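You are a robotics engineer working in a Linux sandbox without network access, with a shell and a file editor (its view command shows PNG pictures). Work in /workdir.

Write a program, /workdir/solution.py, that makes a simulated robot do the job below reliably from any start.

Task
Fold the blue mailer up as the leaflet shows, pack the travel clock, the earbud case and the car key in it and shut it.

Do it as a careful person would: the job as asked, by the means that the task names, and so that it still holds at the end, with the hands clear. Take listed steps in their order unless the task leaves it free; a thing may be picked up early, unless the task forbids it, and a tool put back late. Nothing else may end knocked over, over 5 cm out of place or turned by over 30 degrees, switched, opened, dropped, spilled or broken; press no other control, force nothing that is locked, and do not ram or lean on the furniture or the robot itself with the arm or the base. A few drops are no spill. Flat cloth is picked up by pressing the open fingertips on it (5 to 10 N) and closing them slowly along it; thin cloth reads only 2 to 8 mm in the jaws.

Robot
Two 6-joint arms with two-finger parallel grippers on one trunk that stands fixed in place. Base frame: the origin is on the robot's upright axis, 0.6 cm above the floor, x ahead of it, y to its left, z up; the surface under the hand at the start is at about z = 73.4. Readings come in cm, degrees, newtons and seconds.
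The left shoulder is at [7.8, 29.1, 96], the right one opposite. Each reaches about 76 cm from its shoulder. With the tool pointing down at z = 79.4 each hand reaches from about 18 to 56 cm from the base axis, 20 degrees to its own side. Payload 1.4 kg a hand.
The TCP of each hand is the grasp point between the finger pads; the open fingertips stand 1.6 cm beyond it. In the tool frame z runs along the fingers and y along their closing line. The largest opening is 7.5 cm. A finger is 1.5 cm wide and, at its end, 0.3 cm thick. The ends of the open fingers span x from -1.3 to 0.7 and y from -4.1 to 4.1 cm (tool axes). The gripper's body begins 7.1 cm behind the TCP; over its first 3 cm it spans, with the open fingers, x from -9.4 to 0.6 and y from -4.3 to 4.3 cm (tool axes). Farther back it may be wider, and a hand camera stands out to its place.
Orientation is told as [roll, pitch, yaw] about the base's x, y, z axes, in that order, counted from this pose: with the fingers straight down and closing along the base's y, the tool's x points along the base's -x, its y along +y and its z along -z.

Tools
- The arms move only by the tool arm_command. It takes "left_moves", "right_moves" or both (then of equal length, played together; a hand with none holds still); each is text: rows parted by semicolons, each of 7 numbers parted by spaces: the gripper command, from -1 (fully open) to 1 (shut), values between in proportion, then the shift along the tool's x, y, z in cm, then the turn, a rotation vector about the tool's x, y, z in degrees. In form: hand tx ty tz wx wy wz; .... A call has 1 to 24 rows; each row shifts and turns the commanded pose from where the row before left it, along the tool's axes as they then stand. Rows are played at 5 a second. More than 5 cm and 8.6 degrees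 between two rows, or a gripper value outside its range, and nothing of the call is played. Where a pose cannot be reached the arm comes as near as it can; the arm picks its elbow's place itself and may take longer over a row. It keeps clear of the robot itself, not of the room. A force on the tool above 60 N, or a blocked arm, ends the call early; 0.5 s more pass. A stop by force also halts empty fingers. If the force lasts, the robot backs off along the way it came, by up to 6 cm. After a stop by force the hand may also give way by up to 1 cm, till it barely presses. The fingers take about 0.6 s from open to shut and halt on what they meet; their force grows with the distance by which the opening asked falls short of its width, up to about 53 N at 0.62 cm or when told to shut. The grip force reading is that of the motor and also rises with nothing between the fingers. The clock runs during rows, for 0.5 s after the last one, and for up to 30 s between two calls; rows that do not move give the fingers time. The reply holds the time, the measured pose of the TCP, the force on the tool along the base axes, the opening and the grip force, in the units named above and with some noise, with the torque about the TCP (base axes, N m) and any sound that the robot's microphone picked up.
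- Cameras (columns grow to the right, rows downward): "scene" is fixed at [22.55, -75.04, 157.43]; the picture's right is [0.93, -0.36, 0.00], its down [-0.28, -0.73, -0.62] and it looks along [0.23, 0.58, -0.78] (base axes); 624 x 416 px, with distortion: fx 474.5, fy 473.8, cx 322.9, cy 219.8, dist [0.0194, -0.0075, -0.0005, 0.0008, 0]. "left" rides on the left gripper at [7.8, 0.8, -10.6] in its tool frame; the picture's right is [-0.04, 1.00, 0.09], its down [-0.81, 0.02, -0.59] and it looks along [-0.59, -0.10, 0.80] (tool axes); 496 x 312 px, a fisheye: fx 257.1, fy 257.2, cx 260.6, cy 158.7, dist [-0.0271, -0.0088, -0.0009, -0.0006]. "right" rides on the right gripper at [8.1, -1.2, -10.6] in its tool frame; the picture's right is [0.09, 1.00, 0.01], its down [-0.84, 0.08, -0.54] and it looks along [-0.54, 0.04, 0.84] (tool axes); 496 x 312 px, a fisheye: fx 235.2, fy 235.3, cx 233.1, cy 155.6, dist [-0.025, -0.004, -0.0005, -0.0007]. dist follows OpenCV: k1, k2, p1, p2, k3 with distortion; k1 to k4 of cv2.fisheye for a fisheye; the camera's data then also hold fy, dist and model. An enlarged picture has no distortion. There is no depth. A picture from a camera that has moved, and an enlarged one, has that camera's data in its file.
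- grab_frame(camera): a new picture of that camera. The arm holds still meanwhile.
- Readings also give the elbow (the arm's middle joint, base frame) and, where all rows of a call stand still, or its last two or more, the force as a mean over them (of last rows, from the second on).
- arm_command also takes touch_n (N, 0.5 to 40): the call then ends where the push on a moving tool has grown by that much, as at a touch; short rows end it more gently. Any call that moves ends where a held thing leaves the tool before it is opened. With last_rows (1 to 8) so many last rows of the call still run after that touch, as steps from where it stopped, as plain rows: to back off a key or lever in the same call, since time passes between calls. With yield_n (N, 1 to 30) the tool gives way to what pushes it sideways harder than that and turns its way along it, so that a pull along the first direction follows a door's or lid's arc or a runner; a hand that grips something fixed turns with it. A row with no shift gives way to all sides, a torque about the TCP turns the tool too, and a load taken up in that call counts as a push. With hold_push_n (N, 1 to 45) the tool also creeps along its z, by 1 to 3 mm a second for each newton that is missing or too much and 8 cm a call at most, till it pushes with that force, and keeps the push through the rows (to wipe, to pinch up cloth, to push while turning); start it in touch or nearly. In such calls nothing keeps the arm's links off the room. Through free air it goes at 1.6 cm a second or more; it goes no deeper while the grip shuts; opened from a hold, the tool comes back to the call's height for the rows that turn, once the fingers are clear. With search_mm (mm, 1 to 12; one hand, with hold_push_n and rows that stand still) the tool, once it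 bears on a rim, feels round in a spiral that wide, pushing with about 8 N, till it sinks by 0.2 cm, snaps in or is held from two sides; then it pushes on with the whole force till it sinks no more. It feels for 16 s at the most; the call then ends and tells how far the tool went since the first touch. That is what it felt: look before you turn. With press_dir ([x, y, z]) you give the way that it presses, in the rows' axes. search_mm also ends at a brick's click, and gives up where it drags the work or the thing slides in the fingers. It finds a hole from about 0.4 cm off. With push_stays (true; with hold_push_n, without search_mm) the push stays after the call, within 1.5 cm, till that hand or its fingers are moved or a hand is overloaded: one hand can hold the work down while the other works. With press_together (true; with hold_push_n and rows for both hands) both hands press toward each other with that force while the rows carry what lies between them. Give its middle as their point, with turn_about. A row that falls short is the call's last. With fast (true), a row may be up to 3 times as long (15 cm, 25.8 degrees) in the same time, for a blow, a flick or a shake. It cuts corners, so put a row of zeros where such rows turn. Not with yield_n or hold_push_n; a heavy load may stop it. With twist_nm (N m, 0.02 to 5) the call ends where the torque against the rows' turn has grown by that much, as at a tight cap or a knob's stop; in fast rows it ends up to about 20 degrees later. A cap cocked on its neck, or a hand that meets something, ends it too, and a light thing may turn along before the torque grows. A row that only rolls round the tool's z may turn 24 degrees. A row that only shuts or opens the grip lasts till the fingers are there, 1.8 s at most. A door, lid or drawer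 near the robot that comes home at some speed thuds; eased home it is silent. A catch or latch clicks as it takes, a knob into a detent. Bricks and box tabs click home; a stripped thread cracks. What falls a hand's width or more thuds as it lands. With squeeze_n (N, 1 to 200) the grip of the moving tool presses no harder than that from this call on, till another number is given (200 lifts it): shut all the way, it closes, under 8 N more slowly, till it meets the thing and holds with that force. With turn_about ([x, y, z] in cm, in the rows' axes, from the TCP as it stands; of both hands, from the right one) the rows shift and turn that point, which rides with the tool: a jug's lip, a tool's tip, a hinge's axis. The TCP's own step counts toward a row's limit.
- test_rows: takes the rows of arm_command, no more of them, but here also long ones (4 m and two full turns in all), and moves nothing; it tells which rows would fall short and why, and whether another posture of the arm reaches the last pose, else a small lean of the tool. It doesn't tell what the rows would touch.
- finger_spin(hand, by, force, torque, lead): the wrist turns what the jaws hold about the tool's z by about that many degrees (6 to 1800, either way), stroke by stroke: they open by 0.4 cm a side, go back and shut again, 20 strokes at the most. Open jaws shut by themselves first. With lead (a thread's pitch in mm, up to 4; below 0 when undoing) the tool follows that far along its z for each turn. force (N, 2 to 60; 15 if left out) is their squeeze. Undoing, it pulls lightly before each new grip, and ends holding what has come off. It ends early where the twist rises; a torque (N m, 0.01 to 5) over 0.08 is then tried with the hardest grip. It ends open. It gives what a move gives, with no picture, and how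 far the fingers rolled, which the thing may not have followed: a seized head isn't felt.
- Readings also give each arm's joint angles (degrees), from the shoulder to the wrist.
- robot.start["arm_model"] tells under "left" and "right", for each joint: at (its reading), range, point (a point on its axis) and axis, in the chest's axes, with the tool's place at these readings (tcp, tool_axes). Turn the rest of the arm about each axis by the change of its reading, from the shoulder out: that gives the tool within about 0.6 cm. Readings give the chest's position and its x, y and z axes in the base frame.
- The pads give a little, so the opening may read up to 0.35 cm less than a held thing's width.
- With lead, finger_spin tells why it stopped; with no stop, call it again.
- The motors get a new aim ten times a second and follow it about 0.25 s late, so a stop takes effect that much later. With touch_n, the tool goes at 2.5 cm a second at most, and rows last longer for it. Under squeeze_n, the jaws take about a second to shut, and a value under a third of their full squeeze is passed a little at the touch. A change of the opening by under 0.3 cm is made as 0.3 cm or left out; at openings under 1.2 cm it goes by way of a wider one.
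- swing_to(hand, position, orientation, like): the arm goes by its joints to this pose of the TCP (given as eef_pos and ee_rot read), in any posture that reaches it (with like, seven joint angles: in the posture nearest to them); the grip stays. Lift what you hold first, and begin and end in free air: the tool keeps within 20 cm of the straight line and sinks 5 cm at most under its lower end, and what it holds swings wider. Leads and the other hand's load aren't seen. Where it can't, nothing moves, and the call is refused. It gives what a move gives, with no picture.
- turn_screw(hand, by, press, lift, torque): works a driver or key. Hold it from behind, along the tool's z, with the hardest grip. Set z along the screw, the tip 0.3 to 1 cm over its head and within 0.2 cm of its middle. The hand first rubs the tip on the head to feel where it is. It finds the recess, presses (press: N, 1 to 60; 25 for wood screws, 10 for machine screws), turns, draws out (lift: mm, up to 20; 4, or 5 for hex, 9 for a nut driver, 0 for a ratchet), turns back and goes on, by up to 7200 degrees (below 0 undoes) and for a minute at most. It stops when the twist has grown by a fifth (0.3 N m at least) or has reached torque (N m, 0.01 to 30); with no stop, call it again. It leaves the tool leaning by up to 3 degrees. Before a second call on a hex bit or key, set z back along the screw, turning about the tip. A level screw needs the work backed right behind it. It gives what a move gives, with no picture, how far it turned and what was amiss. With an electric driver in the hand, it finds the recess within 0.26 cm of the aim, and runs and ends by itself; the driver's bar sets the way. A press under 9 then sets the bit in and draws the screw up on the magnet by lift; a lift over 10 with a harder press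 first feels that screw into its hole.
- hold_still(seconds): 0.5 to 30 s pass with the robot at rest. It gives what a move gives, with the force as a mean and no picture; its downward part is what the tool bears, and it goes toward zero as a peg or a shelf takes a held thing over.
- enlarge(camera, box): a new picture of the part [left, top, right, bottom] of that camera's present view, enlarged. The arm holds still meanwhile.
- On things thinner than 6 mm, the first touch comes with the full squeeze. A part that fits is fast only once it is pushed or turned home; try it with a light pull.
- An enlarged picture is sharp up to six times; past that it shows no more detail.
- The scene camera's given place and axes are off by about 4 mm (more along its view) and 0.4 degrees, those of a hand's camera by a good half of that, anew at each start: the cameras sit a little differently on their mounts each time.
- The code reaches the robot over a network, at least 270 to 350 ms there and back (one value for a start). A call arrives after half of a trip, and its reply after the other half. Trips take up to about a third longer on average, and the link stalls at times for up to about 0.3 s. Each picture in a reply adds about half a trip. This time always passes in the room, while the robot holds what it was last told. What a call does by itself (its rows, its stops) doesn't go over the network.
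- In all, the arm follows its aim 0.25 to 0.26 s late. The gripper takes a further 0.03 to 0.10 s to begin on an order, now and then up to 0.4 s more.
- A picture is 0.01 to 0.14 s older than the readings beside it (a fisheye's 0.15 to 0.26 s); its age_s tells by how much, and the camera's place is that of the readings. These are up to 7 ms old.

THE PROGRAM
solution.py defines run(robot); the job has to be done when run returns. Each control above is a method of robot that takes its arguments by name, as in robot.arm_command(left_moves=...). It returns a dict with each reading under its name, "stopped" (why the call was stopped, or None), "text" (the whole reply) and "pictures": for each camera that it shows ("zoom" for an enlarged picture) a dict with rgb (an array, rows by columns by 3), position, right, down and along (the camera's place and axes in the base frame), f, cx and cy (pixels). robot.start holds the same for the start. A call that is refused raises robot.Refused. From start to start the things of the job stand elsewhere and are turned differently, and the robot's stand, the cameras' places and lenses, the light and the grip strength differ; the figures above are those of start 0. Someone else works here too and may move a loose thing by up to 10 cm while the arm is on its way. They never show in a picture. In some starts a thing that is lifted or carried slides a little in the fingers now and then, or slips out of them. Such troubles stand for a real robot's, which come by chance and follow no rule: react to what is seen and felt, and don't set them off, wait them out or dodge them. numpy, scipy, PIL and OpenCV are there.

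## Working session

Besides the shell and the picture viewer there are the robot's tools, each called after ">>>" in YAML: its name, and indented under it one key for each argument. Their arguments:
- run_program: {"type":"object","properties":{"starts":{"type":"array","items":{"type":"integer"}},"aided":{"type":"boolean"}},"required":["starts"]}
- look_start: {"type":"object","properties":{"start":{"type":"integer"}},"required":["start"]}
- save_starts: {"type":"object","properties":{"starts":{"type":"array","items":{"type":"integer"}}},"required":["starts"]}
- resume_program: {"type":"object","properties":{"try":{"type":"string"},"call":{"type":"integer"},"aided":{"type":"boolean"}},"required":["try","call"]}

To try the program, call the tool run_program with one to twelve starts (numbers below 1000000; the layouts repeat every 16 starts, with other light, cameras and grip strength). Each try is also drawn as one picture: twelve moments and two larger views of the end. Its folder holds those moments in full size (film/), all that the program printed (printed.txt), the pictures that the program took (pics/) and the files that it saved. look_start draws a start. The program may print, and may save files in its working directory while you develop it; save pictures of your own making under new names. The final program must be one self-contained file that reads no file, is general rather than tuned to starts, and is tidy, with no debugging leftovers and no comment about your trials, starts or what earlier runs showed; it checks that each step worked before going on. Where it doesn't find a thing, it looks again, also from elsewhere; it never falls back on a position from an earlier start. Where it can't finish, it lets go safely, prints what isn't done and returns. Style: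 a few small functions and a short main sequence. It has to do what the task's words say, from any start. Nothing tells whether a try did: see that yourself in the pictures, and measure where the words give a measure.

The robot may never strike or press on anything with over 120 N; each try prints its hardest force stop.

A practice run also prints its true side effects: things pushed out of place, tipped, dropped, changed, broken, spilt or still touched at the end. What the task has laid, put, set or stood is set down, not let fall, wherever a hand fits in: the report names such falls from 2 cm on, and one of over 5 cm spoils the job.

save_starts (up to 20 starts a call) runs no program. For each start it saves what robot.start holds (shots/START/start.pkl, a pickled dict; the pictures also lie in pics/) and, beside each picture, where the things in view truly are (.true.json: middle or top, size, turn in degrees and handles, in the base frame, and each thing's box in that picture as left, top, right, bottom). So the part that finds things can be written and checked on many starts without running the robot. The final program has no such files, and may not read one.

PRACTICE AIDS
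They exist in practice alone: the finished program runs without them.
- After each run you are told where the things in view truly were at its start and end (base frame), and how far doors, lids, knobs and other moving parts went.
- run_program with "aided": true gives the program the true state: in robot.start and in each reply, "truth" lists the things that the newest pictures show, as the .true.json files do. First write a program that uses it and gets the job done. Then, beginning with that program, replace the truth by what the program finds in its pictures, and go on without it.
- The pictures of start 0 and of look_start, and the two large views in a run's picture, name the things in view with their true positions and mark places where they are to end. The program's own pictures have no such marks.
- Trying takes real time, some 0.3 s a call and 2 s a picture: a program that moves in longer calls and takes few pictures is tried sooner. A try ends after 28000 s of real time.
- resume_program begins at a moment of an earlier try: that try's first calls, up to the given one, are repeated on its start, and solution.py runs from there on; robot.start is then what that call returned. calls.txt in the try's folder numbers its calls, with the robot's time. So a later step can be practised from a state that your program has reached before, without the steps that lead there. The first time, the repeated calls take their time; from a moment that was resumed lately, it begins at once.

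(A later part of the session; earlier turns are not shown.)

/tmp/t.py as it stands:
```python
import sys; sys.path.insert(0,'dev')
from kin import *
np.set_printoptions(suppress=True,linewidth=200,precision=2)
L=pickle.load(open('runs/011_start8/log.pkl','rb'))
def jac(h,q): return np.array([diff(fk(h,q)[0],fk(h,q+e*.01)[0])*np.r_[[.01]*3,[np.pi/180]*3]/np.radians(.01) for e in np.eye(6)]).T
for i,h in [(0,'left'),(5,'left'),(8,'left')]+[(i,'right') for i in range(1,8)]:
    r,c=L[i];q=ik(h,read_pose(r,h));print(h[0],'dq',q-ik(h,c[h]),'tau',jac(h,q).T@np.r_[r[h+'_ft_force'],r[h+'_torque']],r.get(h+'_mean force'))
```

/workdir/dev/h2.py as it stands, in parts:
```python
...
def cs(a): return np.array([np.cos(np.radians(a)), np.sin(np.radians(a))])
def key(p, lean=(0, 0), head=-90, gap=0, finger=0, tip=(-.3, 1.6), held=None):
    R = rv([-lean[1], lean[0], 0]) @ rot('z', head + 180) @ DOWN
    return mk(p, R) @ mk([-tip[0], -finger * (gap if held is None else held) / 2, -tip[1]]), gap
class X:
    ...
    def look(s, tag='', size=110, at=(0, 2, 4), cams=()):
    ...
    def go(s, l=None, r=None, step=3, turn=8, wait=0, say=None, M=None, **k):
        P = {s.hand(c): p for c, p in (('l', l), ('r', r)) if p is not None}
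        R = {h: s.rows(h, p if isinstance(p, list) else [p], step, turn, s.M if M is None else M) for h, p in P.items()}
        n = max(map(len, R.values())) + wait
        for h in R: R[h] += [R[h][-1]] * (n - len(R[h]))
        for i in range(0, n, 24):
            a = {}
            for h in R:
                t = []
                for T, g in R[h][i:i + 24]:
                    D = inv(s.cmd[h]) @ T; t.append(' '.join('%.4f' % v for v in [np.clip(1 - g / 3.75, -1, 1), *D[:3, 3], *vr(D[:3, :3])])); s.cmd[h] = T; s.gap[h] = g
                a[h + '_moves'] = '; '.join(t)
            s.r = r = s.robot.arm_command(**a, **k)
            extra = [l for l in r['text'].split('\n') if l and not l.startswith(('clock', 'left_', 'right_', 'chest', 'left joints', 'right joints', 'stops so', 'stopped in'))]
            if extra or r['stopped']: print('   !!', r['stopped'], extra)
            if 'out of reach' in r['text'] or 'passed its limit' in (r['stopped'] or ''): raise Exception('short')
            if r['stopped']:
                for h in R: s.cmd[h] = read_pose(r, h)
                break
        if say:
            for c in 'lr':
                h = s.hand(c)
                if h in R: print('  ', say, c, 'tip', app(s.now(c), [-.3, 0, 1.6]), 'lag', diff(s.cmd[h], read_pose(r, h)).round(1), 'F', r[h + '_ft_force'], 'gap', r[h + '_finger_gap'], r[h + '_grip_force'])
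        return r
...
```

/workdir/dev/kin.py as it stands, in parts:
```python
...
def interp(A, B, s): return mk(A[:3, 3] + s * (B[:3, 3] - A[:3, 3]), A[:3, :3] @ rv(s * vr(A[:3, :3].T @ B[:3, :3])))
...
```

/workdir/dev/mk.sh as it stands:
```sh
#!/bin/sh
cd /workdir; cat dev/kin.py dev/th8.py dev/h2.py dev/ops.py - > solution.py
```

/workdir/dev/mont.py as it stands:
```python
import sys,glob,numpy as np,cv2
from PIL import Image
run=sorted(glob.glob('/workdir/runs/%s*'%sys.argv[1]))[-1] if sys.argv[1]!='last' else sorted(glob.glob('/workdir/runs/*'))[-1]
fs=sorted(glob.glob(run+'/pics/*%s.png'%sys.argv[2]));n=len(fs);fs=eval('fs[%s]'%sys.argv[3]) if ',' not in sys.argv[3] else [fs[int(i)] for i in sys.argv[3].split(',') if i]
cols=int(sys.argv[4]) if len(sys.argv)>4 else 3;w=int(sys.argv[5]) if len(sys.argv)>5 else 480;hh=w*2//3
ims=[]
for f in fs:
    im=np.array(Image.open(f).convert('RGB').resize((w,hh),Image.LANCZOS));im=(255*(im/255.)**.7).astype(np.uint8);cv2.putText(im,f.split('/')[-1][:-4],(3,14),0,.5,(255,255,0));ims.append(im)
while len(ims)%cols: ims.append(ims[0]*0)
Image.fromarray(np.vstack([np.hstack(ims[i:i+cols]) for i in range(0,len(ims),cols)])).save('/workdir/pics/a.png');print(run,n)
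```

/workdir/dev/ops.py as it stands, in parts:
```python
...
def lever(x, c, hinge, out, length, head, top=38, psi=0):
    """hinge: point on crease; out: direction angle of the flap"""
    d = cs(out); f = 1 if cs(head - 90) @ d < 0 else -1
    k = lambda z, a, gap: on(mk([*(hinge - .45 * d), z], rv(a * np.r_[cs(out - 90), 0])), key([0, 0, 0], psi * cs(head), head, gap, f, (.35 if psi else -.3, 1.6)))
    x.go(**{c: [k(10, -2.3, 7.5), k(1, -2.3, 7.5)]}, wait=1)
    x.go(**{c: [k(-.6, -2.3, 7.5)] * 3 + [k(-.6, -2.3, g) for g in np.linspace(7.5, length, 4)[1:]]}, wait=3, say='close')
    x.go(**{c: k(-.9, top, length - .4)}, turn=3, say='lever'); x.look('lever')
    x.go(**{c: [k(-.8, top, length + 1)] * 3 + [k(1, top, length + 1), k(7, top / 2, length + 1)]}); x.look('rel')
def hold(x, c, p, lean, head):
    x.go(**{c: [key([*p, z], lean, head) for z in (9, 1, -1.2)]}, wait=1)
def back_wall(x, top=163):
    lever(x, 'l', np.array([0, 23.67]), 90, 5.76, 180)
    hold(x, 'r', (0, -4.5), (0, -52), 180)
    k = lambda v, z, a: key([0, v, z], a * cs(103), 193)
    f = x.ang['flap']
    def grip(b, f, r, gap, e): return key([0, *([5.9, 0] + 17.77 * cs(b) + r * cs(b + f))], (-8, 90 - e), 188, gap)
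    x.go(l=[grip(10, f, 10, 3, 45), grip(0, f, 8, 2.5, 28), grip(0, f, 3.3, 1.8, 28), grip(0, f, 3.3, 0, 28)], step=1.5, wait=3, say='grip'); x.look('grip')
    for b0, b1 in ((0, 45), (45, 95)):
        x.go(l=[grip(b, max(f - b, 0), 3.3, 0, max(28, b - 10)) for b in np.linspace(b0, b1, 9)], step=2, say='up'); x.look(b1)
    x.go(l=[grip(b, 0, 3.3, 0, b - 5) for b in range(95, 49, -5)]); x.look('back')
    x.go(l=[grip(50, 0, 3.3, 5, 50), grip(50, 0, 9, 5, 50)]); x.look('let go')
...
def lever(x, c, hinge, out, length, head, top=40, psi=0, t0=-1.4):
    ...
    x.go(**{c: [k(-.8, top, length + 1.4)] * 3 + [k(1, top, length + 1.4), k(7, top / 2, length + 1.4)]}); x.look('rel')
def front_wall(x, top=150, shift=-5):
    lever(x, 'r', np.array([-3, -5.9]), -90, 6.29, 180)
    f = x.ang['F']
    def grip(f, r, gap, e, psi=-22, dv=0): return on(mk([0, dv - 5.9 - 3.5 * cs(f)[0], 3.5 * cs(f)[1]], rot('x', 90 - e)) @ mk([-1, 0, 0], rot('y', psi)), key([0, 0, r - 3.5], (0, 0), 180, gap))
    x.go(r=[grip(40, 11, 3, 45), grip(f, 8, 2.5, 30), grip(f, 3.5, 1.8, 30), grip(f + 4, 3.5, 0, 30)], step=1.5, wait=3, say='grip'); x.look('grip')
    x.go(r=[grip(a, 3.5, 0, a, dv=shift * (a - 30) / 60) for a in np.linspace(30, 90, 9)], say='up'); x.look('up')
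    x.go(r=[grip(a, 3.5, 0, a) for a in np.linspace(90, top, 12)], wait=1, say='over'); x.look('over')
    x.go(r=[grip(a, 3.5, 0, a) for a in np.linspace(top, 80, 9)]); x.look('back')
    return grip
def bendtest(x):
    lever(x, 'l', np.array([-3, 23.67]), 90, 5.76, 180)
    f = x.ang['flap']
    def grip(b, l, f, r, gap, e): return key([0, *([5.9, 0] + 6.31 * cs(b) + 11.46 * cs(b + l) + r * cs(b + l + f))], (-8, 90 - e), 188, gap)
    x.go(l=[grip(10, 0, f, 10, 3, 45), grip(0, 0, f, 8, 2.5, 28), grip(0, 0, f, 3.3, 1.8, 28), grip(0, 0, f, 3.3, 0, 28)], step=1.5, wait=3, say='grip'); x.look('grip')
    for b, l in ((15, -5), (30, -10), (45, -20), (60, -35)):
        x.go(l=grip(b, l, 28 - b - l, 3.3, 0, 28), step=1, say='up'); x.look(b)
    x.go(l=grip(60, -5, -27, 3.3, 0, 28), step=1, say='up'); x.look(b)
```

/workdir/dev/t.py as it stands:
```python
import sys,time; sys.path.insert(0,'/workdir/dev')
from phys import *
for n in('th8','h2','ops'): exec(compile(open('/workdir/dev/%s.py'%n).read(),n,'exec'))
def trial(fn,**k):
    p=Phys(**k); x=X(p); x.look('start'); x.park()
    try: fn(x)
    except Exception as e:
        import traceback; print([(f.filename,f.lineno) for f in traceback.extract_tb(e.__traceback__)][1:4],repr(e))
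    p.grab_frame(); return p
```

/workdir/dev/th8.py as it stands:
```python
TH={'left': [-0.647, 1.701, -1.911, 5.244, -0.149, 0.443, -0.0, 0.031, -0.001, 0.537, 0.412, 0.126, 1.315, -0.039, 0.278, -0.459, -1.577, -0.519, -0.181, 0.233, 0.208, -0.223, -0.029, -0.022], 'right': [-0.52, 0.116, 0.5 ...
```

```bash
cd /workdir/dev && python3 - <<'E'
s=open('ops.py').read()
s=s.replace("    lever(x, 'r', np.array([-3, -5.9]), -90, 6.29, 180)\n","    hold(x, 'l', (-3, 3.5), (0, 20), 180); lift(x, 'r', np.array([-3, -5.9]), -90, 6.29, 180); x.go(l=key([-3, 10, 12], (0, 10), 180))\n")
s=s.replace("    lever(x, 'l', np.array([-3, 23.67]), 90, 5.76, 180)\n","    x.go(r=[key([-1,-6.5,3.5],(-22,-10),180,4)]*3+[key([-4,-7,12],(-10,-10),180,4)]); hold(x, 'r', (-3, 9), (0, -20), 180); lift(x, 'l', np.array([-3, 23.67]), 90, 5.76, 180); x.go(r=key([-3, 9, 4], (0, -20), 180)); hold(x, 'r', (-3, -.5), (-10, -20), 180)\n")
s+='''
def hold(x, c, p, lean, head):
    x.go(**{c: [key([*p, z], lean, head) for z in (9, 2, 1, .5, 0, -.4, -.8)]}, wait=1, say='hold')
def lift(x, c, hinge, out, length, head, top=60, lean=15, gap=2.5, push=1.):
    d = cs(out); f = -1 if cs(head - 90) @ d < 0 else 1
    k = lambda r, z: key([*(hinge + r * d), z], lean * d, head, gap, f)
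    x.go(**{c: [k(length + .5, 10), k(length + .5, 1)]}, wait=1)
    x.go(**{c: [k(length + .5, -.5)] * 2 + [k(length - push, -.4)]}, step=.4, wait=1, say='edge')
    x.go(**{c: [k(*(length - push) * cs(a)) for a in (-2, 0, 2, 5, 10, 15, 20)]}, say='20'); x.look('20')
    x.go(**{c: [k(*(length - push * np.interp(a, [20, 60], [1, .3])) * cs(a)) for a in np.linspace(25, top, 8)]}, say='top'); x.look('top')
    x.go(**{c: [k(*(length + 2.5) * cs(top - 20)), k(length + 2, 9)]}); x.look('rel')
'''
open('ops.py','w').write(s)
E
./mk.sh <<'E'
def run(robot):
    x = X(robot); x.look(); x.flip = True; x.look()
    front_wall(x); bendtest(x)
E
python3 - <<'E'
from t import *
def fn(x):
    front_wall(x); bendtest(x)
p=trial(fn,xy=(39,-4.7),yaw=-3,ang=dict(ri=61))
E
```

```text
LOOK start [39.  -4.7] 73.5 -3.0 tilt 0 ri=61
   hold l tip [-3.07  3.62  0.24] lag [-0.1  0.1  1.   0.   0.5  0. ] F  gap 0.0 0.2
   edge r tip [ -3.08 -11.57   0.17] lag [-0.2 -1.5  0.3 -3.   0.4 -0.3] F  gap 2.53 1.5
   20 r tip [ -3.15 -10.83   1.71] lag [-0.2 -1.1 -0.4 -2.3  0.3 -0.1] F  gap 2.52 1.2
    [f53] l_fing+0:base=6.6 r_fing-0:table=4.6 r_fing-0:F=1.2
LOOK 20 [39.02 -4.73] 73.51 -3.0 tilt 0 F=14
   top r tip [-3.17 -8.53  5.27] lag [-0.2 -0.8 -0.2 -1.6  0.4  0.2] F  gap 2.49 -0.2
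    [f62] l_fing+0:base=5.3 r_fing-0:F=1.9
LOOK top [39.02 -4.73] 73.5 -3.0 tilt 0 F=32
    [f67] l_fing+0:base=5.0
LOOK rel [39.02 -4.73] 73.51 -3.0 tilt 0 F=22
   grip r tip [-1.16 -8.92  1.83] lag [-0.1  0.1  0.3  1.   0.6  0.3] F  gap 0.29 14.9
    [f89] r_fing+0:F=9.4 r_fing-0:F=6.5
LOOK grip [39.98 -4.56] 73.52 -4.2 tilt 0 F=29
   up r tip [-0.41 -9.59  4.06] lag [ 0.7  1.2  0.5  3.2 -1.3  0.1] F  gap 0.29 14.9
    [f99] r_fing+0:F=10.2 r_fing-0:F=9.7
LOOK up [41.41 -8.16] 73.97 -4.3 tilt 3 F=87 lbe=3 lfe=-4 lo=3 lw=3 ro=-4
   margin right -12.9 (11, [47.0, 88.0, 32.0, 101.0, 142.0, 59.0]) 12
[('<stdin>', 3), ('ops', 66), ('h2', 55)] Exception('unreachable')
```

```bash
cd /workdir/dev && sed -i 's/top=150, shift=-5/top=148, shift=-8/; s/psi=-22, dv=0/psi=-26, dv=0/' ops.py && ./mk.sh <<'E'
def run(robot):
    x = X(robot); x.look(); x.flip = True; x.look()
    front_wall(x); bendtest(x)
E
```

```text
(no output)
```

>>> resume_program:
  try: "021_start8"
  call: 17
  aided: true

```text
start 8: the program crashed; ended at 63 s after 17 calls; force stops 0; side effects: none; picture: runs/025_start8/film.png
truly, at the start (base frame, cm): blue mailer middle [40.1, 9.6, 73.5], turned -112.0 degrees; travel clock middle [52.6, 41.3, 74.2], turned -87.0 degrees; blue mailer inside top [40.5, 9.4, 73.7], turned -112.0 degrees; earbud case middle [25.8, 42.6, 74.5], turned -94.0 degrees; car key middle [44.0, -30.2, 74.2], turned -148.0 degrees; blue mailer left front ear middle [36.5, 24.2, 73.5], turned to -0.0 degrees (shut 90.0, open 0.0); blue mailer left wall top middle [46.4, 24.8, 73.5], turned to 0.0 degrees (shut 90.0, open 0.0); blue mailer left inner wall middle [47.7, 28.0, 73.5], turned to 0.0 degrees (shut 90.0, open 0.0); blue mailer left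 outer wall middle [45.1, 21.6, 73.5], turned to -0.0 degrees (shut 90.0, open 0.0); blue mailer front wall middle [31.8, 13.0, 73.5], turned to 0.0 degrees (shut 90.0, open 0.0); blue mailer left back ear middle [53.0, 17.4, 73.5], turned to 0.0 degrees (shut 90.0, open 0.0); blue mailer right inner wall middle [32.6, -8.9, 73.5], turned to 0.0 degrees (shut 90.0, open 0.0); blue mailer right front ear middle [27.3, 1.7, 73.5], turned to -0.0 degrees (shut 90.0, open 0.0); blue mailer back wall middle [48.5, 6.1, 73.5], turned to -0.0 degrees (shut 90.0, open 0.0); blue mailer right wall top middle [33.9, -5.7, 73.5], turned to 0.0 degrees (shut 90.0, open 0.0); blue mailer right outer wall middle [35.2, -2.5, 73.5], turned to -0.0 degrees (shut 90.0, open 0.0)
truly, at the end (base frame, cm): blue mailer middle [39.1, 4.3, 73.5], turned -178.0 degrees; travel clock middle [52.6, 41.3, 74.2], turned -87.0 degrees; blue mailer inside top [39.1, 3.9, 73.7], turned -178.0 degrees; earbud case middle [25.8, 42.6, 74.5], turned -94.0 degrees; car key middle [44.0, -30.2, 74.2], turned -148.0 degrees; blue mailer front wall middle [38.7, 13.4, 73.5], turned to -0.0 degrees (shut 90.0, open 0.0); blue mailer right front ear middle [26.6, 12.7, 73.5], turned to 0.0 degrees (shut 90.0, open 0.0); blue mailer back wall middle [39.5, -4.7, 73.5], turned to 0.0 degrees (shut 90.0, open 0.0); blue mailer left front ear middle [50.8, 13.8, 73.5], turned to 0.0 degrees (shut 90.0, open 0.0); blue mailer right back ear middle [27.4, -5.1, 73.5], turned to 0.0 degrees (shut 90.0, open 0.0); blue mailer lid middle [39.9, -13.6, 73.5], turned to 0.0 degrees (shut 90.0, open 0.0); blue mailer right lid wing middle [28.9, -14.1, 73.5], turned to 0.0 degrees (shut 90.0, open 0.0); blue mailer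 right outer wall middle [26.1, 3.8, 73.5], turned to -0.0 degrees (shut 90.0, open 0.0); blue mailer right wall top middle [22.7, 3.6, 73.5], turned to 0.0 degrees (shut 90.0, open 0.0); blue mailer left back ear middle [51.6, -4.0, 73.5], turned to 0.0 degrees (shut 90.0, open 0.0); blue mailer left outer wall middle [52.1, 4.9, 73.5], turned to 0.5 degrees (shut 90.0, open 0.0)
truly, parts that move: blue mailer left front ear turns from 90 (shut) to 0 (open) degrees: -0 at the start, -0 to -0 on the way, 0 at the end; blue mailer left wall top turns from 90 (shut) to 0 (open) degrees: 0 at the start, 0 to 0 on the way, 0 at the end; blue mailer left inner wall turns from 90 (shut) to 0 (open) degrees: 0 at the start, 0 to 0 on the way, 0 at the end; blue mailer left outer wall turns from 90 (shut) to 0 (open) degrees: -0 at the start, -0 to 0.9 on the way, 0.5 at the end; blue mailer front wall turns from 90 (shut) to 0 (open) degrees: 0 at the start, 0 to 1.1 on the way, -0 at the end; blue mailer left back ear turns from 90 (shut) to 0 (open) degrees: 0 at the start, 0 to 0 on the way, 0 at the end; blue mailer right inner wall turns from 90 (shut) to 0 (open) degrees: 0 at the start, 0 to 0 on the way, 0 at the end; blue mailer right front ear turns from 90 (shut) to 0 (open) degrees: -0 at the start, -0 to -0 on the way, 0 at the end
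LOOK  [39.   4.7] 73.5 -177.1 tilt 0 
LOOK  [39.   4.7] 73.5 -177.1 tilt 0 
   hold l tip [-2.99  3.55  0.05] lag [ 0.  -0.1  0.8  0.5  0.8 -0.1] F [-0.9, -6.2, 11.7] gap 0.0 39.1
   edge r tip [ -3.   -11.32   0.02] lag [-0.1  1.3  0.1  3.1 -0.1  0.2] F [1.2, 6.7, 12.9] gap 2.5 1.9
   20 r tip [-3.05 -9.95  1.98] lag [-0.1  0.3 -0.1  0.1 -0.1  0.7] F [-0.3, 0.3, 0.3] gap 2.46 0.1
LOOK 20 [39.    4.68] 73.5 -177.3 tilt 0 F=1
   top r tip [-2.85 -7.81  5.46] lag [ 0.1  0.1 -0.1 -0.1 -0.1  0.5] F [0.4, -0.6, -0.1] gap 2.46 0.0
LOOK top [39.    4.68] 73.5 -177.3 tilt 0 
LOOK rel [39.    4.68] 73.5 -177.3 tilt 0 
   grip r tip [-1.17 -9.36  0.26] lag [-0.2 -0.  -0.1 -0.6 -0.   0.1] F [0.6, 0.5, 0.4] gap 0.0 39.4
LOOK grip [39.12  4.32] 73.5 -177.5 tilt 0 F=-0
   up r tip [ -0.94 -13.86   3.61] lag [ 0.  -0.   0.1 -0.8 -0.4  0.7] F [-0.5, 0.2, 0.2] gap 0.0 39.2
LOOK up [39.12  4.32] 73.5 -177.5 tilt 0 
   margin left -4.3 (13, [55.0, 82.0, 42.0, 92.0, 141.0, 62.0]) 14
Traceback (most recent call last):
  File "solution.py", line 218, in run
    front_wall(x); bendtest(x)
    ~~~~~~~~~~^^^
  File "solution.py", line 194, in front_wall
    x.go(r=[grip(a, 3.5, 0, a) for a in np.linspace(90, top, 12)], wait=1, say='over'); x.look('over')
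    ~~~~^^^^^^^^^^^^^^^^^^^^^^^^^^^^^^^^^^^^^^^^^^^^^^^^^^^^^^^^^^^^^^^^^^^^^^^^^^^^^^
  File "solution.py", line 105, in go
    R = {h: s.rows(h, p if isinstance(p, list) else [p], step, turn, s.M if M is None else M) for h, p in P.items()}
            ~~~~~~^^^^^^^^^^^^^^^^^^^^^^^^^^^^^^^^^^^^^^^^^^^^^^^^^^^^^^^^^^^^^^^^^^^^^^^^^^^
  File "solution.py", line 101, in rows
    if m[0] < 0: raise Exception('unreachable')
                 ^^^^^^^^^^^^^^^^^^^^^^^^^^^^^^
Exception: unreachable
```

```bash
cd /workdir/dev && cat >> ops.py <<'E'
def lift(x, c, hinge, out, length, head, top=60, lean=9, gap=4, push=1.):
    d = cs(out); f = -1 if cs(head - 90) @ d < 0 else 1; before = dict(x.ang)
    k = lambda r, z: key([*(hinge + r * d), z], lean * d, head, gap, f)
    x.go(**{c: [k(length + .4, 10), k(length + .4, 1)]}, wait=1)
    x.go(**{c: [k(length + .4, -.5)] * 2 + [k(length - push, z) for z in np.linspace(-.5, 0, 9)]}, step=.4, wait=1, say='edge')
    x.go(**{c: [k(*(length - push) * cs(a)) for a in (1, 2, 3, 4, 5, 7, 10, 15, 20)]}, say='20'); x.look('20')
    x.go(**{c: [k(*(length - push * np.interp(a, [20, 60], [1, .4])) * cs(a)) for a in np.linspace(25, top, 8)]}, say='top'); x.look('top')
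    x.go(**{c: [k(*(length + 2.5) * cs(top - 20)), k(length + 2, 9)]}); x.look('rel')
    assert max(x.ang[n] - before.get(n, 0) for n in x.ang) > 10
E
./mk.sh <<'E'
def run(robot):
    x = X(robot); x.look(); x.flip = True; x.look()
    try: front_wall(x); bendtest(x)
    except Exception as e: print(repr(e))
E
```

```text
(no output)
```

>>> resume_program:
  try: "021_start8"
  call: 17
  aided: true

```text
start 8: the program ran to its end; ended at 56 s after 12 calls; force stops 0; side effects: lp box is still touched; picture: runs/026_start8/film.png
truly, at the start (base frame, cm): blue mailer middle [40.1, 9.6, 73.5], turned -112.0 degrees; travel clock middle [52.6, 41.3, 74.2], turned -87.0 degrees; blue mailer inside top [40.5, 9.4, 73.7], turned -112.0 degrees; earbud case middle [25.8, 42.6, 74.5], turned -94.0 degrees; car key middle [44.0, -30.2, 74.2], turned -148.0 degrees; blue mailer left front ear middle [36.5, 24.2, 73.5], turned to -0.0 degrees (shut 90.0, open 0.0); blue mailer left wall top middle [46.4, 24.8, 73.5], turned to 0.0 degrees (shut 90.0, open 0.0); blue mailer left inner wall middle [47.7, 28.0, 73.5], turned to 0.0 degrees (shut 90.0, open 0.0); blue mailer left outer wall middle [45.1, 21.6, 73.5], turned to -0.0 degrees (shut 90.0, open 0.0); blue mailer front wall middle [31.8, 13.0, 73.5], turned to 0.0 degrees (shut 90.0, open 0.0); blue mailer left back ear middle [53.0, 17.4, 73.5], turned to 0.0 degrees (shut 90.0, open 0.0); blue mailer right inner wall middle [32.6, -8.9, 73.5], turned to 0.0 degrees (shut 90.0, open 0.0); blue mailer right front ear middle [27.3, 1.7, 73.5], turned to -0.0 degrees (shut 90.0, open 0.0); blue mailer back wall middle [48.5, 6.1, 73.5], turned to -0.0 degrees (shut 90.0, open 0.0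); blue mailer right wall top middle [33.9, -5.7, 73.5], turned to 0.0 degrees (shut 90.0, open 0.0); blue mailer right outer wall middle [35.2, -2.5, 73.5], turned to -0.0 degrees (shut 90.0, open 0.0)
truly, at the end (base frame, cm): blue mailer middle [39.0, 4.7, 73.5], turned -177.0 degrees; travel clock middle [52.6, 41.3, 74.2], turned -87.0 degrees; blue mailer inside top [39.0, 4.3, 73.7], turned -177.0 degrees; earbud case middle [25.8, 42.6, 74.5], turned -94.0 degrees; car key middle [44.0, -30.2, 74.2], turned -148.0 degrees; blue mailer back wall middle [39.4, -4.4, 73.5], turned to -0.0 degrees (shut 90.0, open 0.0); blue mailer right back ear middle [27.3, -4.8, 73.5], turned to 0.0 degrees (shut 90.0, open 0.0); blue mailer right outer wall middle [26.0, 4.1, 73.5], turned to -0.0 degrees (shut 90.0, open 0.0); blue mailer front wall middle [38.6, 13.7, 73.5], turned to 0.6 degrees (shut 90.0, open 0.0); blue mailer right front ear middle [26.5, 13.0, 73.5], turned to 0.0 degrees (shut 90.0, open 0.0); blue mailer right wall top middle [22.5, 3.9, 73.5], turned to 0.0 degrees (shut 90.0, open 0.0); blue mailer lid middle [39.8, -13.2, 73.5], turned to 0.0 degrees (shut 90.0, open 0.0); blue mailer right lid wing middle [28.8, -13.8, 73.5], turned to 0.0 degrees (shut 90.0, open 0.0); blue mailer left back ear middle [51.5, -3.7, 73.5], turned to 0.0 degrees (shut 90.0, open 0.0); blue mailer left outer wall middle [52.0, 5.3, 73.6], turned to 0.8 degrees (shut 90.0, open 0.0); blue mailer right inner wall middle [19.1, 3.8, 73.5], turned to 0.0 degrees (shut 90.0, open 0.0)
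truly, parts that move: blue mailer left front ear turns from 90 (shut) to 0 (open) degrees: -0 at the start, -0 to -0 on the way, 0 at the end; blue mailer left wall top turns from 90 (shut) to 0 (open) degrees: 0 at the start, 0 to 0 on the way, 0 at the end; blue mailer left inner wall turns from 90 (shut) to 0 (open) degrees: 0 at the start, 0 to 0 on the way, 0 at the end; blue mailer left outer wall turns from 90 (shut) to 0 (open) degrees: -0 at the start, -0 to 0.9 on the way, 0.8 at the end; blue mailer front wall turns from 90 (shut) to 0 (open) degrees: 0 at the start, 0 to 0.6 on the way, 0.6 at the end; blue mailer left back ear turns from 90 (shut) to 0 (open) degrees: 0 at the start, 0 to 0 on the way, 0 at the end; blue mailer right inner wall turns from 90 (shut) to 0 (open) degrees: 0 at the start, 0 to 0 on the way, 0 at the end; blue mailer right front ear turns from 90 (shut) to 0 (open) degrees: -0 at the start, -0 to -0 on the way, 0 at the end
LOOK  [39.   4.7] 73.5 -177.1 tilt 0 
LOOK  [39.   4.7] 73.5 -177.1 tilt 0 
   hold l tip [-2.99  3.55  0.05] lag [ 0.  -0.1  0.8  0.5  0.8 -0.1] F [-0.9, -6.2, 11.7] gap 0.0 39.1
   edge r tip [-3.07 -9.88  0.18] lag [-0.1  0.6 -0.1  1.3  0.   0.2] F [1.3, 0.9, -0.4] gap 4.0 0.6
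   20 r tip [-2.96 -9.14  1.99] lag [ 0.   0.2 -0.1  0.2 -0.2  0.2] F [0.2, 0.4, 0.0] gap 3.97 0.1
LOOK 20 [39.    4.68] 73.5 -177.3 tilt 0 
   top r tip [-2.87 -7.03  5.47] lag [ 0.1  0.2  0.1 -0.1 -0.1  0.3] F [0.2, -0.5, 0.1] gap 3.97 0.0
LOOK top [39.    4.68] 73.5 -177.3 tilt 0 
LOOK rel [39.    4.68] 73.5 -177.3 tilt 0 
ValueError('max() iterable argument is empty')
```

```bash
cd /workdir/dev && sed -i 's/lean=9, gap=4, push=1\./lean=9, gap=4, push=2.4/; s/np.linspace(-.5, 0, 9)/np.linspace(-.5, -.15, 6)/' ops.py && python3 - <<'E'
s=open('/workdir/dev/ops.py').read()
s=s.replace("[k(*(length - push) * cs(a)) for a in (1, 2, 3, 4, 5, 7, 10, 15, 20)]","[k(*(length * cs(a) - push * cs(a) * [1, .15])) for a in (0, 1, 2, 3, 5, 7, 10, 15, 20)]")
s=s.replace("[k(*(length - push * np.interp(a, [20, 60], [1, .4])) * cs(a)) for a in np.linspace(25, top, 8)]","[k(*(length * cs(a) - push * cs(a) * [.7, .25])) for a in np.linspace(25, top, 8)]")
open('/workdir/dev/ops.py','w').write(s)
E
./mk.sh <<'E'
def run(robot):
    x = X(robot); x.look(); x.flip = True; x.look()
    try: front_wall(x); bendtest(x)
    except Exception as e: print(repr(e))
E
```

```text
(no output)
```

>>> resume_program:
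  try: "021_start8"
  call: 17
  aided: true

```text
start 8: the program ran to its end; ended at 56 s after 12 calls; force stops 0; side effects: lp box is still touched; picture: runs/027_start8/film.png
truly, at the start (base frame, cm): blue mailer middle [40.1, 9.6, 73.5], turned -112.0 degrees; travel clock middle [52.6, 41.3, 74.2], turned -87.0 degrees; blue mailer inside top [40.5, 9.4, 73.7], turned -112.0 degrees; earbud case middle [25.8, 42.6, 74.5], turned -94.0 degrees; car key middle [44.0, -30.2, 74.2], turned -148.0 degrees; blue mailer left front ear middle [36.5, 24.2, 73.5], turned to -0.0 degrees (shut 90.0, open 0.0); blue mailer left wall top middle [46.4, 24.8, 73.5], turned to 0.0 degrees (shut 90.0, open 0.0); blue mailer left inner wall middle [47.7, 28.0, 73.5], turned to 0.0 degrees (shut 90.0, open 0.0); blue mailer left outer wall middle [45.1, 21.6, 73.5], turned to -0.0 degrees (shut 90.0, open 0.0); blue mailer front wall middle [31.8, 13.0, 73.5], turned to 0.0 degrees (shut 90.0, open 0.0); blue mailer left back ear middle [53.0, 17.4, 73.5], turned to 0.0 degrees (shut 90.0, open 0.0); blue mailer right inner wall middle [32.6, -8.9, 73.5], turned to 0.0 degrees (shut 90.0, open 0.0); blue mailer right front ear middle [27.3, 1.7, 73.5], turned to -0.0 degrees (shut 90.0, open 0.0); blue mailer back wall middle [48.5, 6.1, 73.5], turned to -0.0 degrees (shut 90.0, open 0.0); blue mailer right wall top middle [33.9, -5.7, 73.5], turned to 0.0 degrees (shut 90.0, open 0.0); blue mailer right outer wall middle [35.2, -2.5, 73.5], turned to -0.0 degrees (shut 90.0, open 0.0)
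truly, at the end (base frame, cm): blue mailer middle [39.0, 4.7, 73.5], turned -177.0 degrees; travel clock middle [52.6, 41.3, 74.2], turned -87.0 degrees; blue mailer inside top [39.0, 4.3, 73.7], turned -177.0 degrees; earbud case middle [25.8, 42.6, 74.5], turned -94.0 degrees; car key middle [44.0, -30.2, 74.2], turned -148.0 degrees; blue mailer back wall middle [39.4, -4.4, 73.5], turned to -0.0 degrees (shut 90.0, open 0.0); blue mailer right back ear middle [27.3, -4.8, 73.5], turned to 0.1 degrees (shut 90.0, open 0.0); blue mailer right outer wall middle [26.0, 4.1, 73.5], turned to 0.6 degrees (shut 90.0, open 0.0); blue mailer front wall middle [38.6, 13.7, 73.8], turned to 5.7 degrees (shut 90.0, open 0.0); blue mailer right front ear middle [26.5, 13.0, 73.8], turned to -0.0 degrees (shut 90.0, open 0.0); blue mailer right wall top middle [22.5, 3.9, 73.6], turned to -0.0 degrees (shut 90.0, open 0.0); blue mailer lid middle [39.8, -13.2, 73.5], turned to 0.1 degrees (shut 90.0, open 0.0); blue mailer right lid wing middle [28.8, -13.8, 73.5], turned to 0.0 degrees (shut 90.0, open 0.0); blue mailer left back ear middle [51.5, -3.7, 73.5], turned to 0.1 degrees (shut 90.0, open 0.0); blue mailer left outer wall middle [52.0, 5.3, 73.5], turned to 0.7 degrees (shut 90.0, open 0.0); blue mailer right inner wall middle [19.1, 3.8, 73.6], turned to -0.0 degrees (shut 90.0, open 0.0)
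truly, parts that move: blue mailer left front ear turns from 90 (shut) to 0 (open) degrees: -0 at the start, -0 to -0 on the way, 0 at the end; blue mailer left wall top turns from 90 (shut) to 0 (open) degrees: 0 at the start, 0 to 0 on the way, 0 at the end; blue mailer left inner wall turns from 90 (shut) to 0 (open) degrees: 0 at the start, 0 to 0 on the way, 0 at the end; blue mailer left outer wall turns from 90 (shut) to 0 (open) degrees: -0 at the start, -0 to 1.3 on the way, 0.7 at the end; blue mailer front wall turns from 90 (shut) to 0 (open) degrees: 0 at the start, 0 to 23.7 on the way, 5.7 at the end; blue mailer left back ear turns from 90 (shut) to 0 (open) degrees: 0 at the start, 0 to 0.1 on the way, 0.1 at the end; blue mailer right inner wall turns from 90 (shut) to 0 (open) degrees: 0 at the start, 0 to 0 on the way, -0 at the end; blue mailer right front ear turns from 90 (shut) to 0 (open) degrees: -0 at the start, -0 to -0 on the way, -0 at the end
LOOK  [39.   4.7] 73.5 -177.1 tilt 0 
LOOK  [39.   4.7] 73.5 -177.1 tilt 0 
   hold l tip [-2.99  3.55  0.05] lag [ 0.  -0.1  0.8  0.5  0.8 -0.1] F [-0.9, -6.2, 11.7] gap 0.0 39.1
   edge r tip [ -2.99 -10.14   0.02] lag [-0.1  2.2 -0.2  5.6 -0.1 -0.4] F [2.2, 6.6, 4.4] gap 3.9 0.0
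   20 r tip [-3.05 -9.5   1.9 ] lag [-0.1  1.8 -0.5  4.5 -0.2 -0.3] F [1.0, 6.1, -2.1] gap 4.03 2.6
LOOK 20 [39.    4.68] 73.7 -177.3 tilt 2 B=2 F=10
   top r tip [-3.14 -8.66  4.89] lag [-0.2  2.3 -0.4  5.6  0.1 -0.4] F [-0.1, 7.7, -1.5] gap 4.03 3.4
LOOK top [39.    4.64] 74.2 -177.3 tilt 7 B=7 F=24 lo=1 ro=1
LOOK rel [39.    4.68] 73.5 -177.3 tilt 0 B=-0 F=6
AssertionError()
```

```bash
cd /workdir/runs && wc -l 01*/printed.txt 02[1-3]*/printed.txt | head -20; cat 021_start8/printed.txt | cut -c1-220 | head -30
```

```text
   17 010_start8/printed.txt
   37 011_start8/printed.txt
   26 012_start8/printed.txt
   26 013_start8/printed.txt
   20 014_start8/printed.txt
   22 015_start8/printed.txt
   17 016_start8/printed.txt
   27 017_start8/printed.txt
   26 018_start8/printed.txt
   25 019_start8/printed.txt
   28 021_start8/printed.txt
   21 022_start8/printed.txt
   23 023_start8/printed.txt
  315 total
LOOK start [40.14  9.58] 73.5 -112.4 tilt 0 
   close r tip [19.74  0.01 -0.08] lag [ 0.1  0.3  0.6  0.5 -0.4 -0.1] F [4.0, 2.5, 12.5] gap 6.27 14.8
   !! stopped in row 13 (left hand): the held thing left the tool; the commanded pose is now the measured one []
   lever r tip [19.19  0.    2.29] lag [0. 0. 0. 0. 0. 0.] F [0.1, -1.0, 3.9] gap 5.6 7.5
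LOOK lever [40.06  9.56] 73.5 -112.6 tilt 0 li=39 lt=5
LOOK rel [40.04  9.53] 73.5 -112.4 tilt 0 li=16 lt=-0
   grip r tip [19.83  0.19  1.67] lag [ 0.  -0.3  0.4 -2.9  0.9  0.9] F [0.2, 3.0, 2.3] gap 0.22 51.0
LOOK grip [39.87  8.68] 73.5 -112.3 tilt 0 li=24 lt=1
LOOK up [39.63  7.63] 73.5 -112.6 tilt 0 li=110 lt=-0
   carry r tip [ 3.2  14.51  3.81] lag [ 0.7  0.   0.6 -1.4 -1.9  1.2] F [-1.1, 0.8, 2.1] gap 0.22 51.0
LOOK carried [39.22  4.8 ] 73.5 -177.7 tilt 0 li=109 lt=6
LOOK placed [39.   4.7] 73.5 -177.1 tilt 0 
   close l tip [-0.29 26.62 -0.04] lag [-0.2 -0.5  0.7 -0.6  0.6  0.6] F [2.5, -4.2, 11.8] gap 5.76 0.4
   lever l tip [-0.22 25.97  1.99] lag [-0.2 -0.6  1.2 -1.7  0.9  1.7] F [-0.5, -1.6, 7.6] gap 5.34 0.1
LOOK lever [39.08  4.2 ] 73.5 -177.6 tilt 0 
LOOK rel [39.08  4.2 ] 73.5 -177.7 tilt 0 
Traceback (most recent call last):
  File "solution.py", line 180, in run
    back_wall(x); x.park(); x.look('end')
    ~~~~~~~~~^^^
  File "solution.py", line 160, in back_wall
    f = x.ang['flap']
        ~~~~~^^^^^^^^
KeyError: 'flap'
```

```bash
cd /workdir && python3 dev/mont.py last zoom 1: 3 520
```

```text
/workdir/runs/027_start8 4
```

View /workdir/pics/a.png

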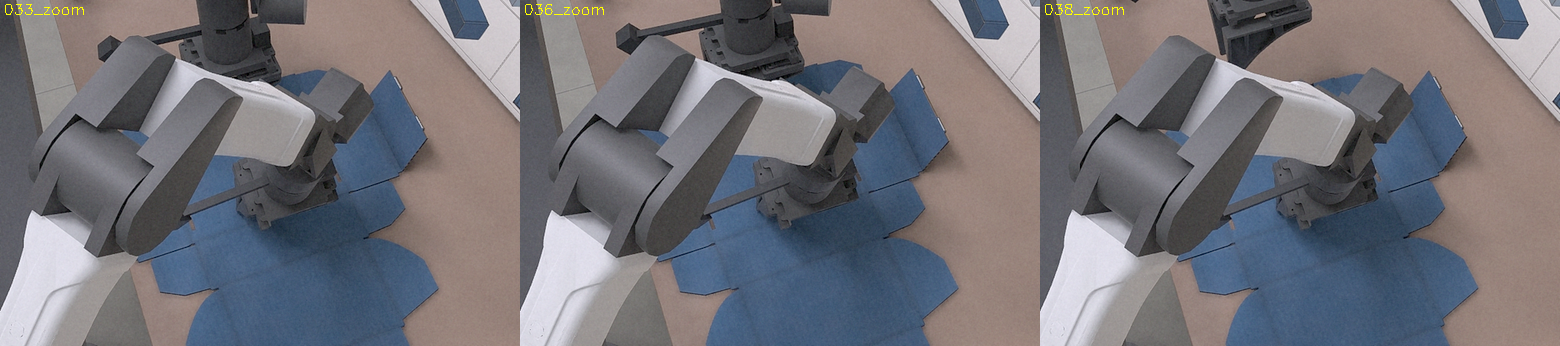

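```bash
cd /workdir/runs && for i in 011 012 013 019; do echo == $i; cut -c1-190 ${i}_start8/printed.txt | tail -n 18; done
```

```text
== 011
LOOK 60 [40.44  9.  ] 73.5 -109.1 tilt 0 F=1 lbe=1 lfe=1
LOOK released [40.44  9.  ] 73.5 -109.1 tilt 0 F=1 lbe=1 lfe=1
   a60 r tip [ 4.85 -5.25  5.53] lag [-0.16  0.2   0.06  0.28 -0.11 -0.01] F [-1.3, -2.2, 1.3] gap 7.49
LOOK 60 [40.44  9.  ] 73.5 -109.1 tilt 0 F=1 lbe=1 lfe=1
LOOK released [40.44  9.  ] 73.5 -109.1 tilt 0 F=1 lbe=1 lfe=1
   a75 r tip [ 5.07 -3.98  5.94] lag [-0.18 -0.   -0.01 -0.12 -0.26 -0.1 ] F [-0.1, 0.6, 0.3] gap 7.49
LOOK 75 [40.44  9.  ] 73.5 -109.1 tilt 0 F=1 lbe=1 lfe=1
LOOK released [40.42  9.  ] 73.5 -109.0 tilt 0 F=1 lbe=1 lfe=1
   a90 r tip [ 5.01 -2.42  5.32] lag [-0.11  0.02  0.14  0.18 -0.32 -0.31] F [-1.3, -1.7, -0.4] gap 7.49
LOOK 90 [40.42  9.  ] 73.5 -109.0 tilt 0 F=1 lbe=1 lfe=1
LOOK released [40.42  9.  ] 73.5 -109.0 tilt 0 F=1 lbe=1 lfe=1
   a110 r tip [ 4.9  -0.63  4.99] lag [ 0.    0.1   0.1   0.34 -0.34 -0.19] F [-2.4, -1.8, 1.4] gap 7.49
LOOK 110 [40.42  9.  ] 73.5 -109.0 tilt 0 F=1 lbe=1 lfe=1
LOOK released [40.42  9.  ] 73.5 -109.0 tilt 0 F=1 lbe=1 lfe=1
   a130 r tip [5.11 0.85 4.11] lag [-0.08 -0.09  0.1  -0.06 -0.06 -0.27] F [-1.5, -0.5, 1.2] gap 7.49
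LOOK 130 [40.42  9.  ] 73.5 -109.0 tilt 0 F=1 lbe=1 lfe=1
LOOK released [40.42  9.  ] 73.5 -109.0 tilt 0 F=1 lbe=1 lfe=1
LOOK later [40.42  8.98] 73.5 -109.1 tilt 0 F=1 lbe=1 lfe=1
== 012
LOOK 12 [39.92  9.68] 73.5 -112.2 tilt 0 F=16
   a20 l tip [-3.34 -8.49  1.17] lag [-0.    0.34  0.83  1.32 -0.33  0.03] F [-1.4, -1.4, 12.6] gap 6.59
LOOK 20 [39.92  9.68] 73.5 -112.2 tilt 0 F=24
   a28 l tip [-3.31 -8.3   1.61] lag [-0.01  0.32  0.87  1.18 -0.36 -0.08] F [2.8, -3.8, 13.7] gap 6.53
LOOK 28 [39.92  9.68] 73.5 -112.2 tilt 0 F=33
LOOK rel [39.88  9.7 ] 73.5 -112.1 tilt 0 F=12
   in r tip [22.02 -0.12  0.06] lag [-0.78 -1.66  0.02 -3.88  1.94  0.82] F [-0.9, -6.0, 3.7] gap 3.04
   a5 r tip [20.11  0.07  1.2 ] lag [-0.02 -0.24 -0.14 -0.79  0.26  0.09] F [0.7, 0.1, -1.3] gap 3.01
LOOK 5 [39.28  8.64] 73.5 -111.2 tilt 0 F=12 ri=1 rt=1
   a10 r tip [19.6   0.06  2.5 ] lag [ 0.11  0.11 -0.06 -0.54  0.15 -0.28] F [0.2, 0.5, -0.4] gap 3.01
LOOK 10 [39.22  8.6 ] 73.5 -111.0 tilt 0 F=12 ri=1 rt=1
   a20 r tip [19.22 -0.04  4.71] lag [-0.05 -0.02 -0.19 -0.67  0.04 -0.18] F [-0.1, 0.5, -0.5] gap 3.01
LOOK 20 [39.22  8.56] 73.5 -111.2 tilt 0 F=12 ri=1 rt=1
   a30 r tip [18.34  0.01  6.96] lag [-0.02 -0.08 -0.13 -0.46  0.09  0.05] F [0.3, -0.5, -0.6] gap 3.01
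LOOK 30 [39.2   8.54] 73.5 -111.0 tilt 0 F=12 ri=1 rt=1
   a45 r tip [16.31 -0.03  9.83] lag [-0.05 -0.04 -0.14 -0.62  0.15  0.01] F [1.6, -0.3, -0.4] gap 3.01
LOOK 45 [39.2   8.52] 73.5 -110.9 tilt 0 F=12 ri=1 rt=1
LOOK released [39.2  8.5] 73.5 -110.9 tilt 0 F=12 ri=1 rt=1
== 013
LOOK 40 [40.   9.5] 73.5 -111.7 tilt 0 rfe=17
   a58 l tip [10.57 -8.72  2.61] lag [-0.06 -0.25  0.84 -1.57  1.67  0.51] F [0.6, 0.6, 5.0] gap 5.92
LOOK 58 [39.78  9.34] 73.5 -111.2 tilt 0 rfe=17
LOOK rel [39.6   9.16] 73.5 -111.0 tilt 0 rfe=17
LOOK dn [39.6   9.16] 73.5 -111.0 tilt 0 rfe=17
   pinch l tip [11.83 -9.2   1.02] lag [-1.18 -2.09  1.55 -5.88  4.34 -0.02] F [-4.3, -7.2, 23.1] gap 3.3
LOOK pinch [39.96  9.64] 73.5 -111.7 tilt 0 rfe=33
LOOK rel [40.54 10.5 ] 73.5 -113.1 tilt 0 
   over l tip [10.24 -8.81  0.09] lag [-0.38 -0.84  0.65 -2.45  1.65  0.72] F [1.1, -1.7, 8.8] gap 0.29
LOOK over15 [40.9 10.9] 73.5 -114.0 tilt 0 
LOOK rel [41.26 11.3 ] 73.5 -115.0 tilt 0 
   over l tip [ 9.78 -8.78  0.21] lag [-0.21 -0.45  0.71 -1.8   1.19  0.67] F [-0.8, -1.4, 2.8] gap 0.35
LOOK over30 [41.76 11.74] 73.5 -116.9 tilt 0 
LOOK rel [42.04 12.1 ] 73.5 -118.1 tilt 0 
   over l tip [ 9.67 -8.88  0.24] lag [-0.31 -0.35  0.68 -1.21  1.6   0.71] F [-1.6, -1.7, 3.1] gap 0.22
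LOOK over50 [42.4  12.42] 73.5 -119.3 tilt 0 
LOOK rel [42.7  12.72] 73.5 -120.6 tilt 0 rfe=1
LOOK 30s [42.7  12.72] 73.5 -120.6 tilt 0 rfe=1
== 019
  File "solution.py", line 165, in run
    x.flip = True; back_wall(x); x.park(); x.look('end')
                   ~~~~~~~~~^^^
  File "solution.py", line 145, in back_wall
    lever(x, 'l', np.array([0, 23.67]), 90, 5.76, 180)
    ~~~~~^^^^^^^^^^^^^^^^^^^^^^^^^^^^^^^^^^^^^^^^^^^^^
  File "solution.py", line 138, in lever
    x.go(**{c: [k(10, -2.3, 7.5), k(1, -2.3, 7.5)]}, wait=1)
    ~~~~^^^^^^^^^^^^^^^^^^^^^^^^^^^^^^^^^^^^^^^^^^^^^^^^^^^^
  File "solution.py", line 105, in go
    R = {h: s.rows(h, p if isinstance(p, list) else [p], step, turn, s.M if M is None else M) for h, p in P.items()}
            ~~~~~~^^^^^^^^^^^^^^^^^^^^^^^^^^^^^^^^^^^^^^^^^^^^^^^^^^^^^^^^^^^^^^^^^^^^^^^^^^^
  File "solution.py", line 101, in rows
    if m[0] < 0: raise Exception('unreachable')
                 ^^^^^^^^^^^^^^^^^^^^^^^^^^^^^^
Exception: unreachable
```

```bash
cd /workdir/dev && python3 - <<'E'
s=open('/workdir/dev/ops.py').read()
s=s.replace("hold(x, 'l', (-3, 3.5), (0, 20), 180)","hold(x, 'l', (-3, -1.5), (-10, 35), 180)")
s=s.replace("for z in (9, 2, 1, .5, 0, -.4, -.8)","for z in (9, 2, 1, .5, 0, -.4, -.8, -1.2)")
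s=s.replace("np.linspace(top, 80, 9)]); x.look('back')","np.linspace(top, 80, 9)], say='back'); x.look('back')")
open('/workdir/dev/ops.py','w').write(s)
s=open('/workdir/dev/h2.py').read()
s=s.replace("'F', r[h + '_ft_force'], 'gap'","'F', r[h + '_ft_force'], 'T', r[h + '_torque'], 'gap'")
open('/workdir/dev/h2.py','w').write(s)
E
./mk.sh <<'E'
def run(robot):
    x = X(robot); x.look(); x.flip = True; x.look()
    try: front_wall(x); bendtest(x)
    except Exception as e: print(repr(e))
E
```

```text
(no output)
```

>>> resume_program:
  try: "021_start8"
  call: 17
  aided: true

```text
start 8: the program ran to its end; ended at 56 s after 12 calls; force stops 0; side effects: lp box is still touched; picture: runs/028_start8/film.png
truly, at the start (base frame, cm): blue mailer middle [40.1, 9.6, 73.5], turned -112.0 degrees; travel clock middle [52.6, 41.3, 74.2], turned -87.0 degrees; blue mailer inside top [40.5, 9.4, 73.7], turned -112.0 degrees; earbud case middle [25.8, 42.6, 74.5], turned -94.0 degrees; car key middle [44.0, -30.2, 74.2], turned -148.0 degrees; blue mailer left front ear middle [36.5, 24.2, 73.5], turned to -0.0 degrees (shut 90.0, open 0.0); blue mailer left wall top middle [46.4, 24.8, 73.5], turned to 0.0 degrees (shut 90.0, open 0.0); blue mailer left inner wall middle [47.7, 28.0, 73.5], turned to 0.0 degrees (shut 90.0, open 0.0); blue mailer left outer wall middle [45.1, 21.6, 73.5], turned to -0.0 degrees (shut 90.0, open 0.0); blue mailer front wall middle [31.8, 13.0, 73.5], turned to 0.0 degrees (shut 90.0, open 0.0); blue mailer left back ear middle [53.0, 17.4, 73.5], turned to 0.0 degrees (shut 90.0, open 0.0); blue mailer right inner wall middle [32.6, -8.9, 73.5], turned to 0.0 degrees (shut 90.0, open 0.0); blue mailer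 right front ear middle [27.3, 1.7, 73.5], turned to -0.0 degrees (shut 90.0, open 0.0); blue mailer back wall middle [48.5, 6.1, 73.5], turned to -0.0 degrees (shut 90.0, open 0.0); blue mailer right wall top middle [33.9, -5.7, 73.5], turned to 0.0 degrees (shut 90.0, open 0.0); blue mailer right outer wall middle [35.2, -2.5, 73.5], turned to -0.0 degrees (shut 90.0, open 0.0)
truly, at the end (base frame, cm): blue mailer middle [39.1, 5.4, 73.5], turned -177.0 degrees; travel clock middle [52.6, 41.3, 74.2], turned -87.0 degrees; blue mailer inside top [39.2, 5.0, 73.7], turned -177.0 degrees; earbud case middle [25.8, 42.6, 74.5], turned -94.0 degrees; car key middle [44.0, -30.2, 74.2], turned -148.0 degrees; blue mailer front wall middle [38.7, 14.4, 73.5], turned to 0.0 degrees (shut 90.0, open 0.0); blue mailer right outer wall middle [26.2, 4.7, 73.5], turned to 0.0 degrees (shut 90.0, open 0.0); blue mailer back wall middle [39.6, -3.7, 73.5], turned to 0.0 degrees (shut 90.0, open 0.0); blue mailer right front ear middle [26.6, 13.7, 73.5], turned to 0.0 degrees (shut 90.0, open 0.0); blue mailer right back ear middle [27.5, -4.1, 73.5], turned to 0.0 degrees (shut 90.0, open 0.0); blue mailer right wall top middle [22.7, 4.6, 73.5], turned to 0.0 degrees (shut 90.0, open 0.0); blue mailer right inner wall middle [19.2, 4.4, 73.5], turned to 0.0 degrees (shut 90.0, open 0.0); blue mailer left outer wall middle [52.1, 6.0, 73.5], turned to 0.3 degrees (shut 90.0, open 0.0); blue mailer left front ear middle [50.8, 14.9, 73.5], turned to 0.0 degrees (shut 90.0, open 0.0); blue mailer left back ear middle [51.7, -2.9, 73.5], turned to 0.0 degrees (shut 90.0, open 0.0); blue mailer lid middle [40.0, -12.6, 73.5], turned to -0.0 degrees (shut 90.0, open 0.0)
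truly, parts that move: blue mailer left front ear turns from 90 (shut) to 0 (open) degrees: -0 at the start, -0 to -0 on the way, 0 at the end; blue mailer left wall top turns from 90 (shut) to 0 (open) degrees: 0 at the start, 0 to 0 on the way, 0 at the end; blue mailer left inner wall turns from 90 (shut) to 0 (open) degrees: 0 at the start, 0 to 0 on the way, 0 at the end; blue mailer left outer wall turns from 90 (shut) to 0 (open) degrees: -0 at the start, -0 to 0.3 on the way, 0.3 at the end; blue mailer front wall turns from 90 (shut) to 0 (open) degrees: 0 at the start, 0 to 0 on the way, 0 at the end; blue mailer left back ear turns from 90 (shut) to 0 (open) degrees: 0 at the start, 0 to 0 on the way, 0 at the end; blue mailer right inner wall turns from 90 (shut) to 0 (open) degrees: 0 at the start, 0 to 0 on the way, 0 at the end; blue mailer right front ear turns from 90 (shut) to 0 (open) degrees: -0 at the start, -0 to -0 on the way, 0 at the end
LOOK  [39.   4.7] 73.5 -177.1 tilt 0 
LOOK  [39.   4.7] 73.5 -177.1 tilt 0 
   hold l tip [-2.91 -2.11  0.1 ] lag [0.1 0.6 1.2 2.7 1.  0.6] F [-0.6, -8.6, 13.5] T [0.04, 0.06, 0.07] gap 0.0 35.7
   edge r tip [ -3.16 -10.17   0.18] lag [-0.3  2.2 -0.1  5.8  0.2  0. ] F [0.3, 8.2, 7.7] T [0.27, 0.0, -0.03] gap 4.06 3.4
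   20 r tip [-2.79 -7.75  2.25] lag [ 0.2  0.2 -0.1  0.3 -0.2  0.4] F [0.5, 0.3, -1.5] T [0.03, -0.02, 0.02] gap 4.03 0.0
LOOK 20 [39.12  5.38] 73.5 -177.3 tilt 0 
   top r tip [-2.97 -6.34  5.28] lag [ 0.   0.1  0.  -0.2 -0.   0.4] F [-0.5, 0.2, -0.6] T [0.01, -0.05, 0.01] gap 4.03 0.0
LOOK top [39.12  5.38] 73.5 -177.3 tilt 0 
LOOK rel [39.12  5.4 ] 73.5 -177.1 tilt 0 
ValueError('max() iterable argument is empty')
```

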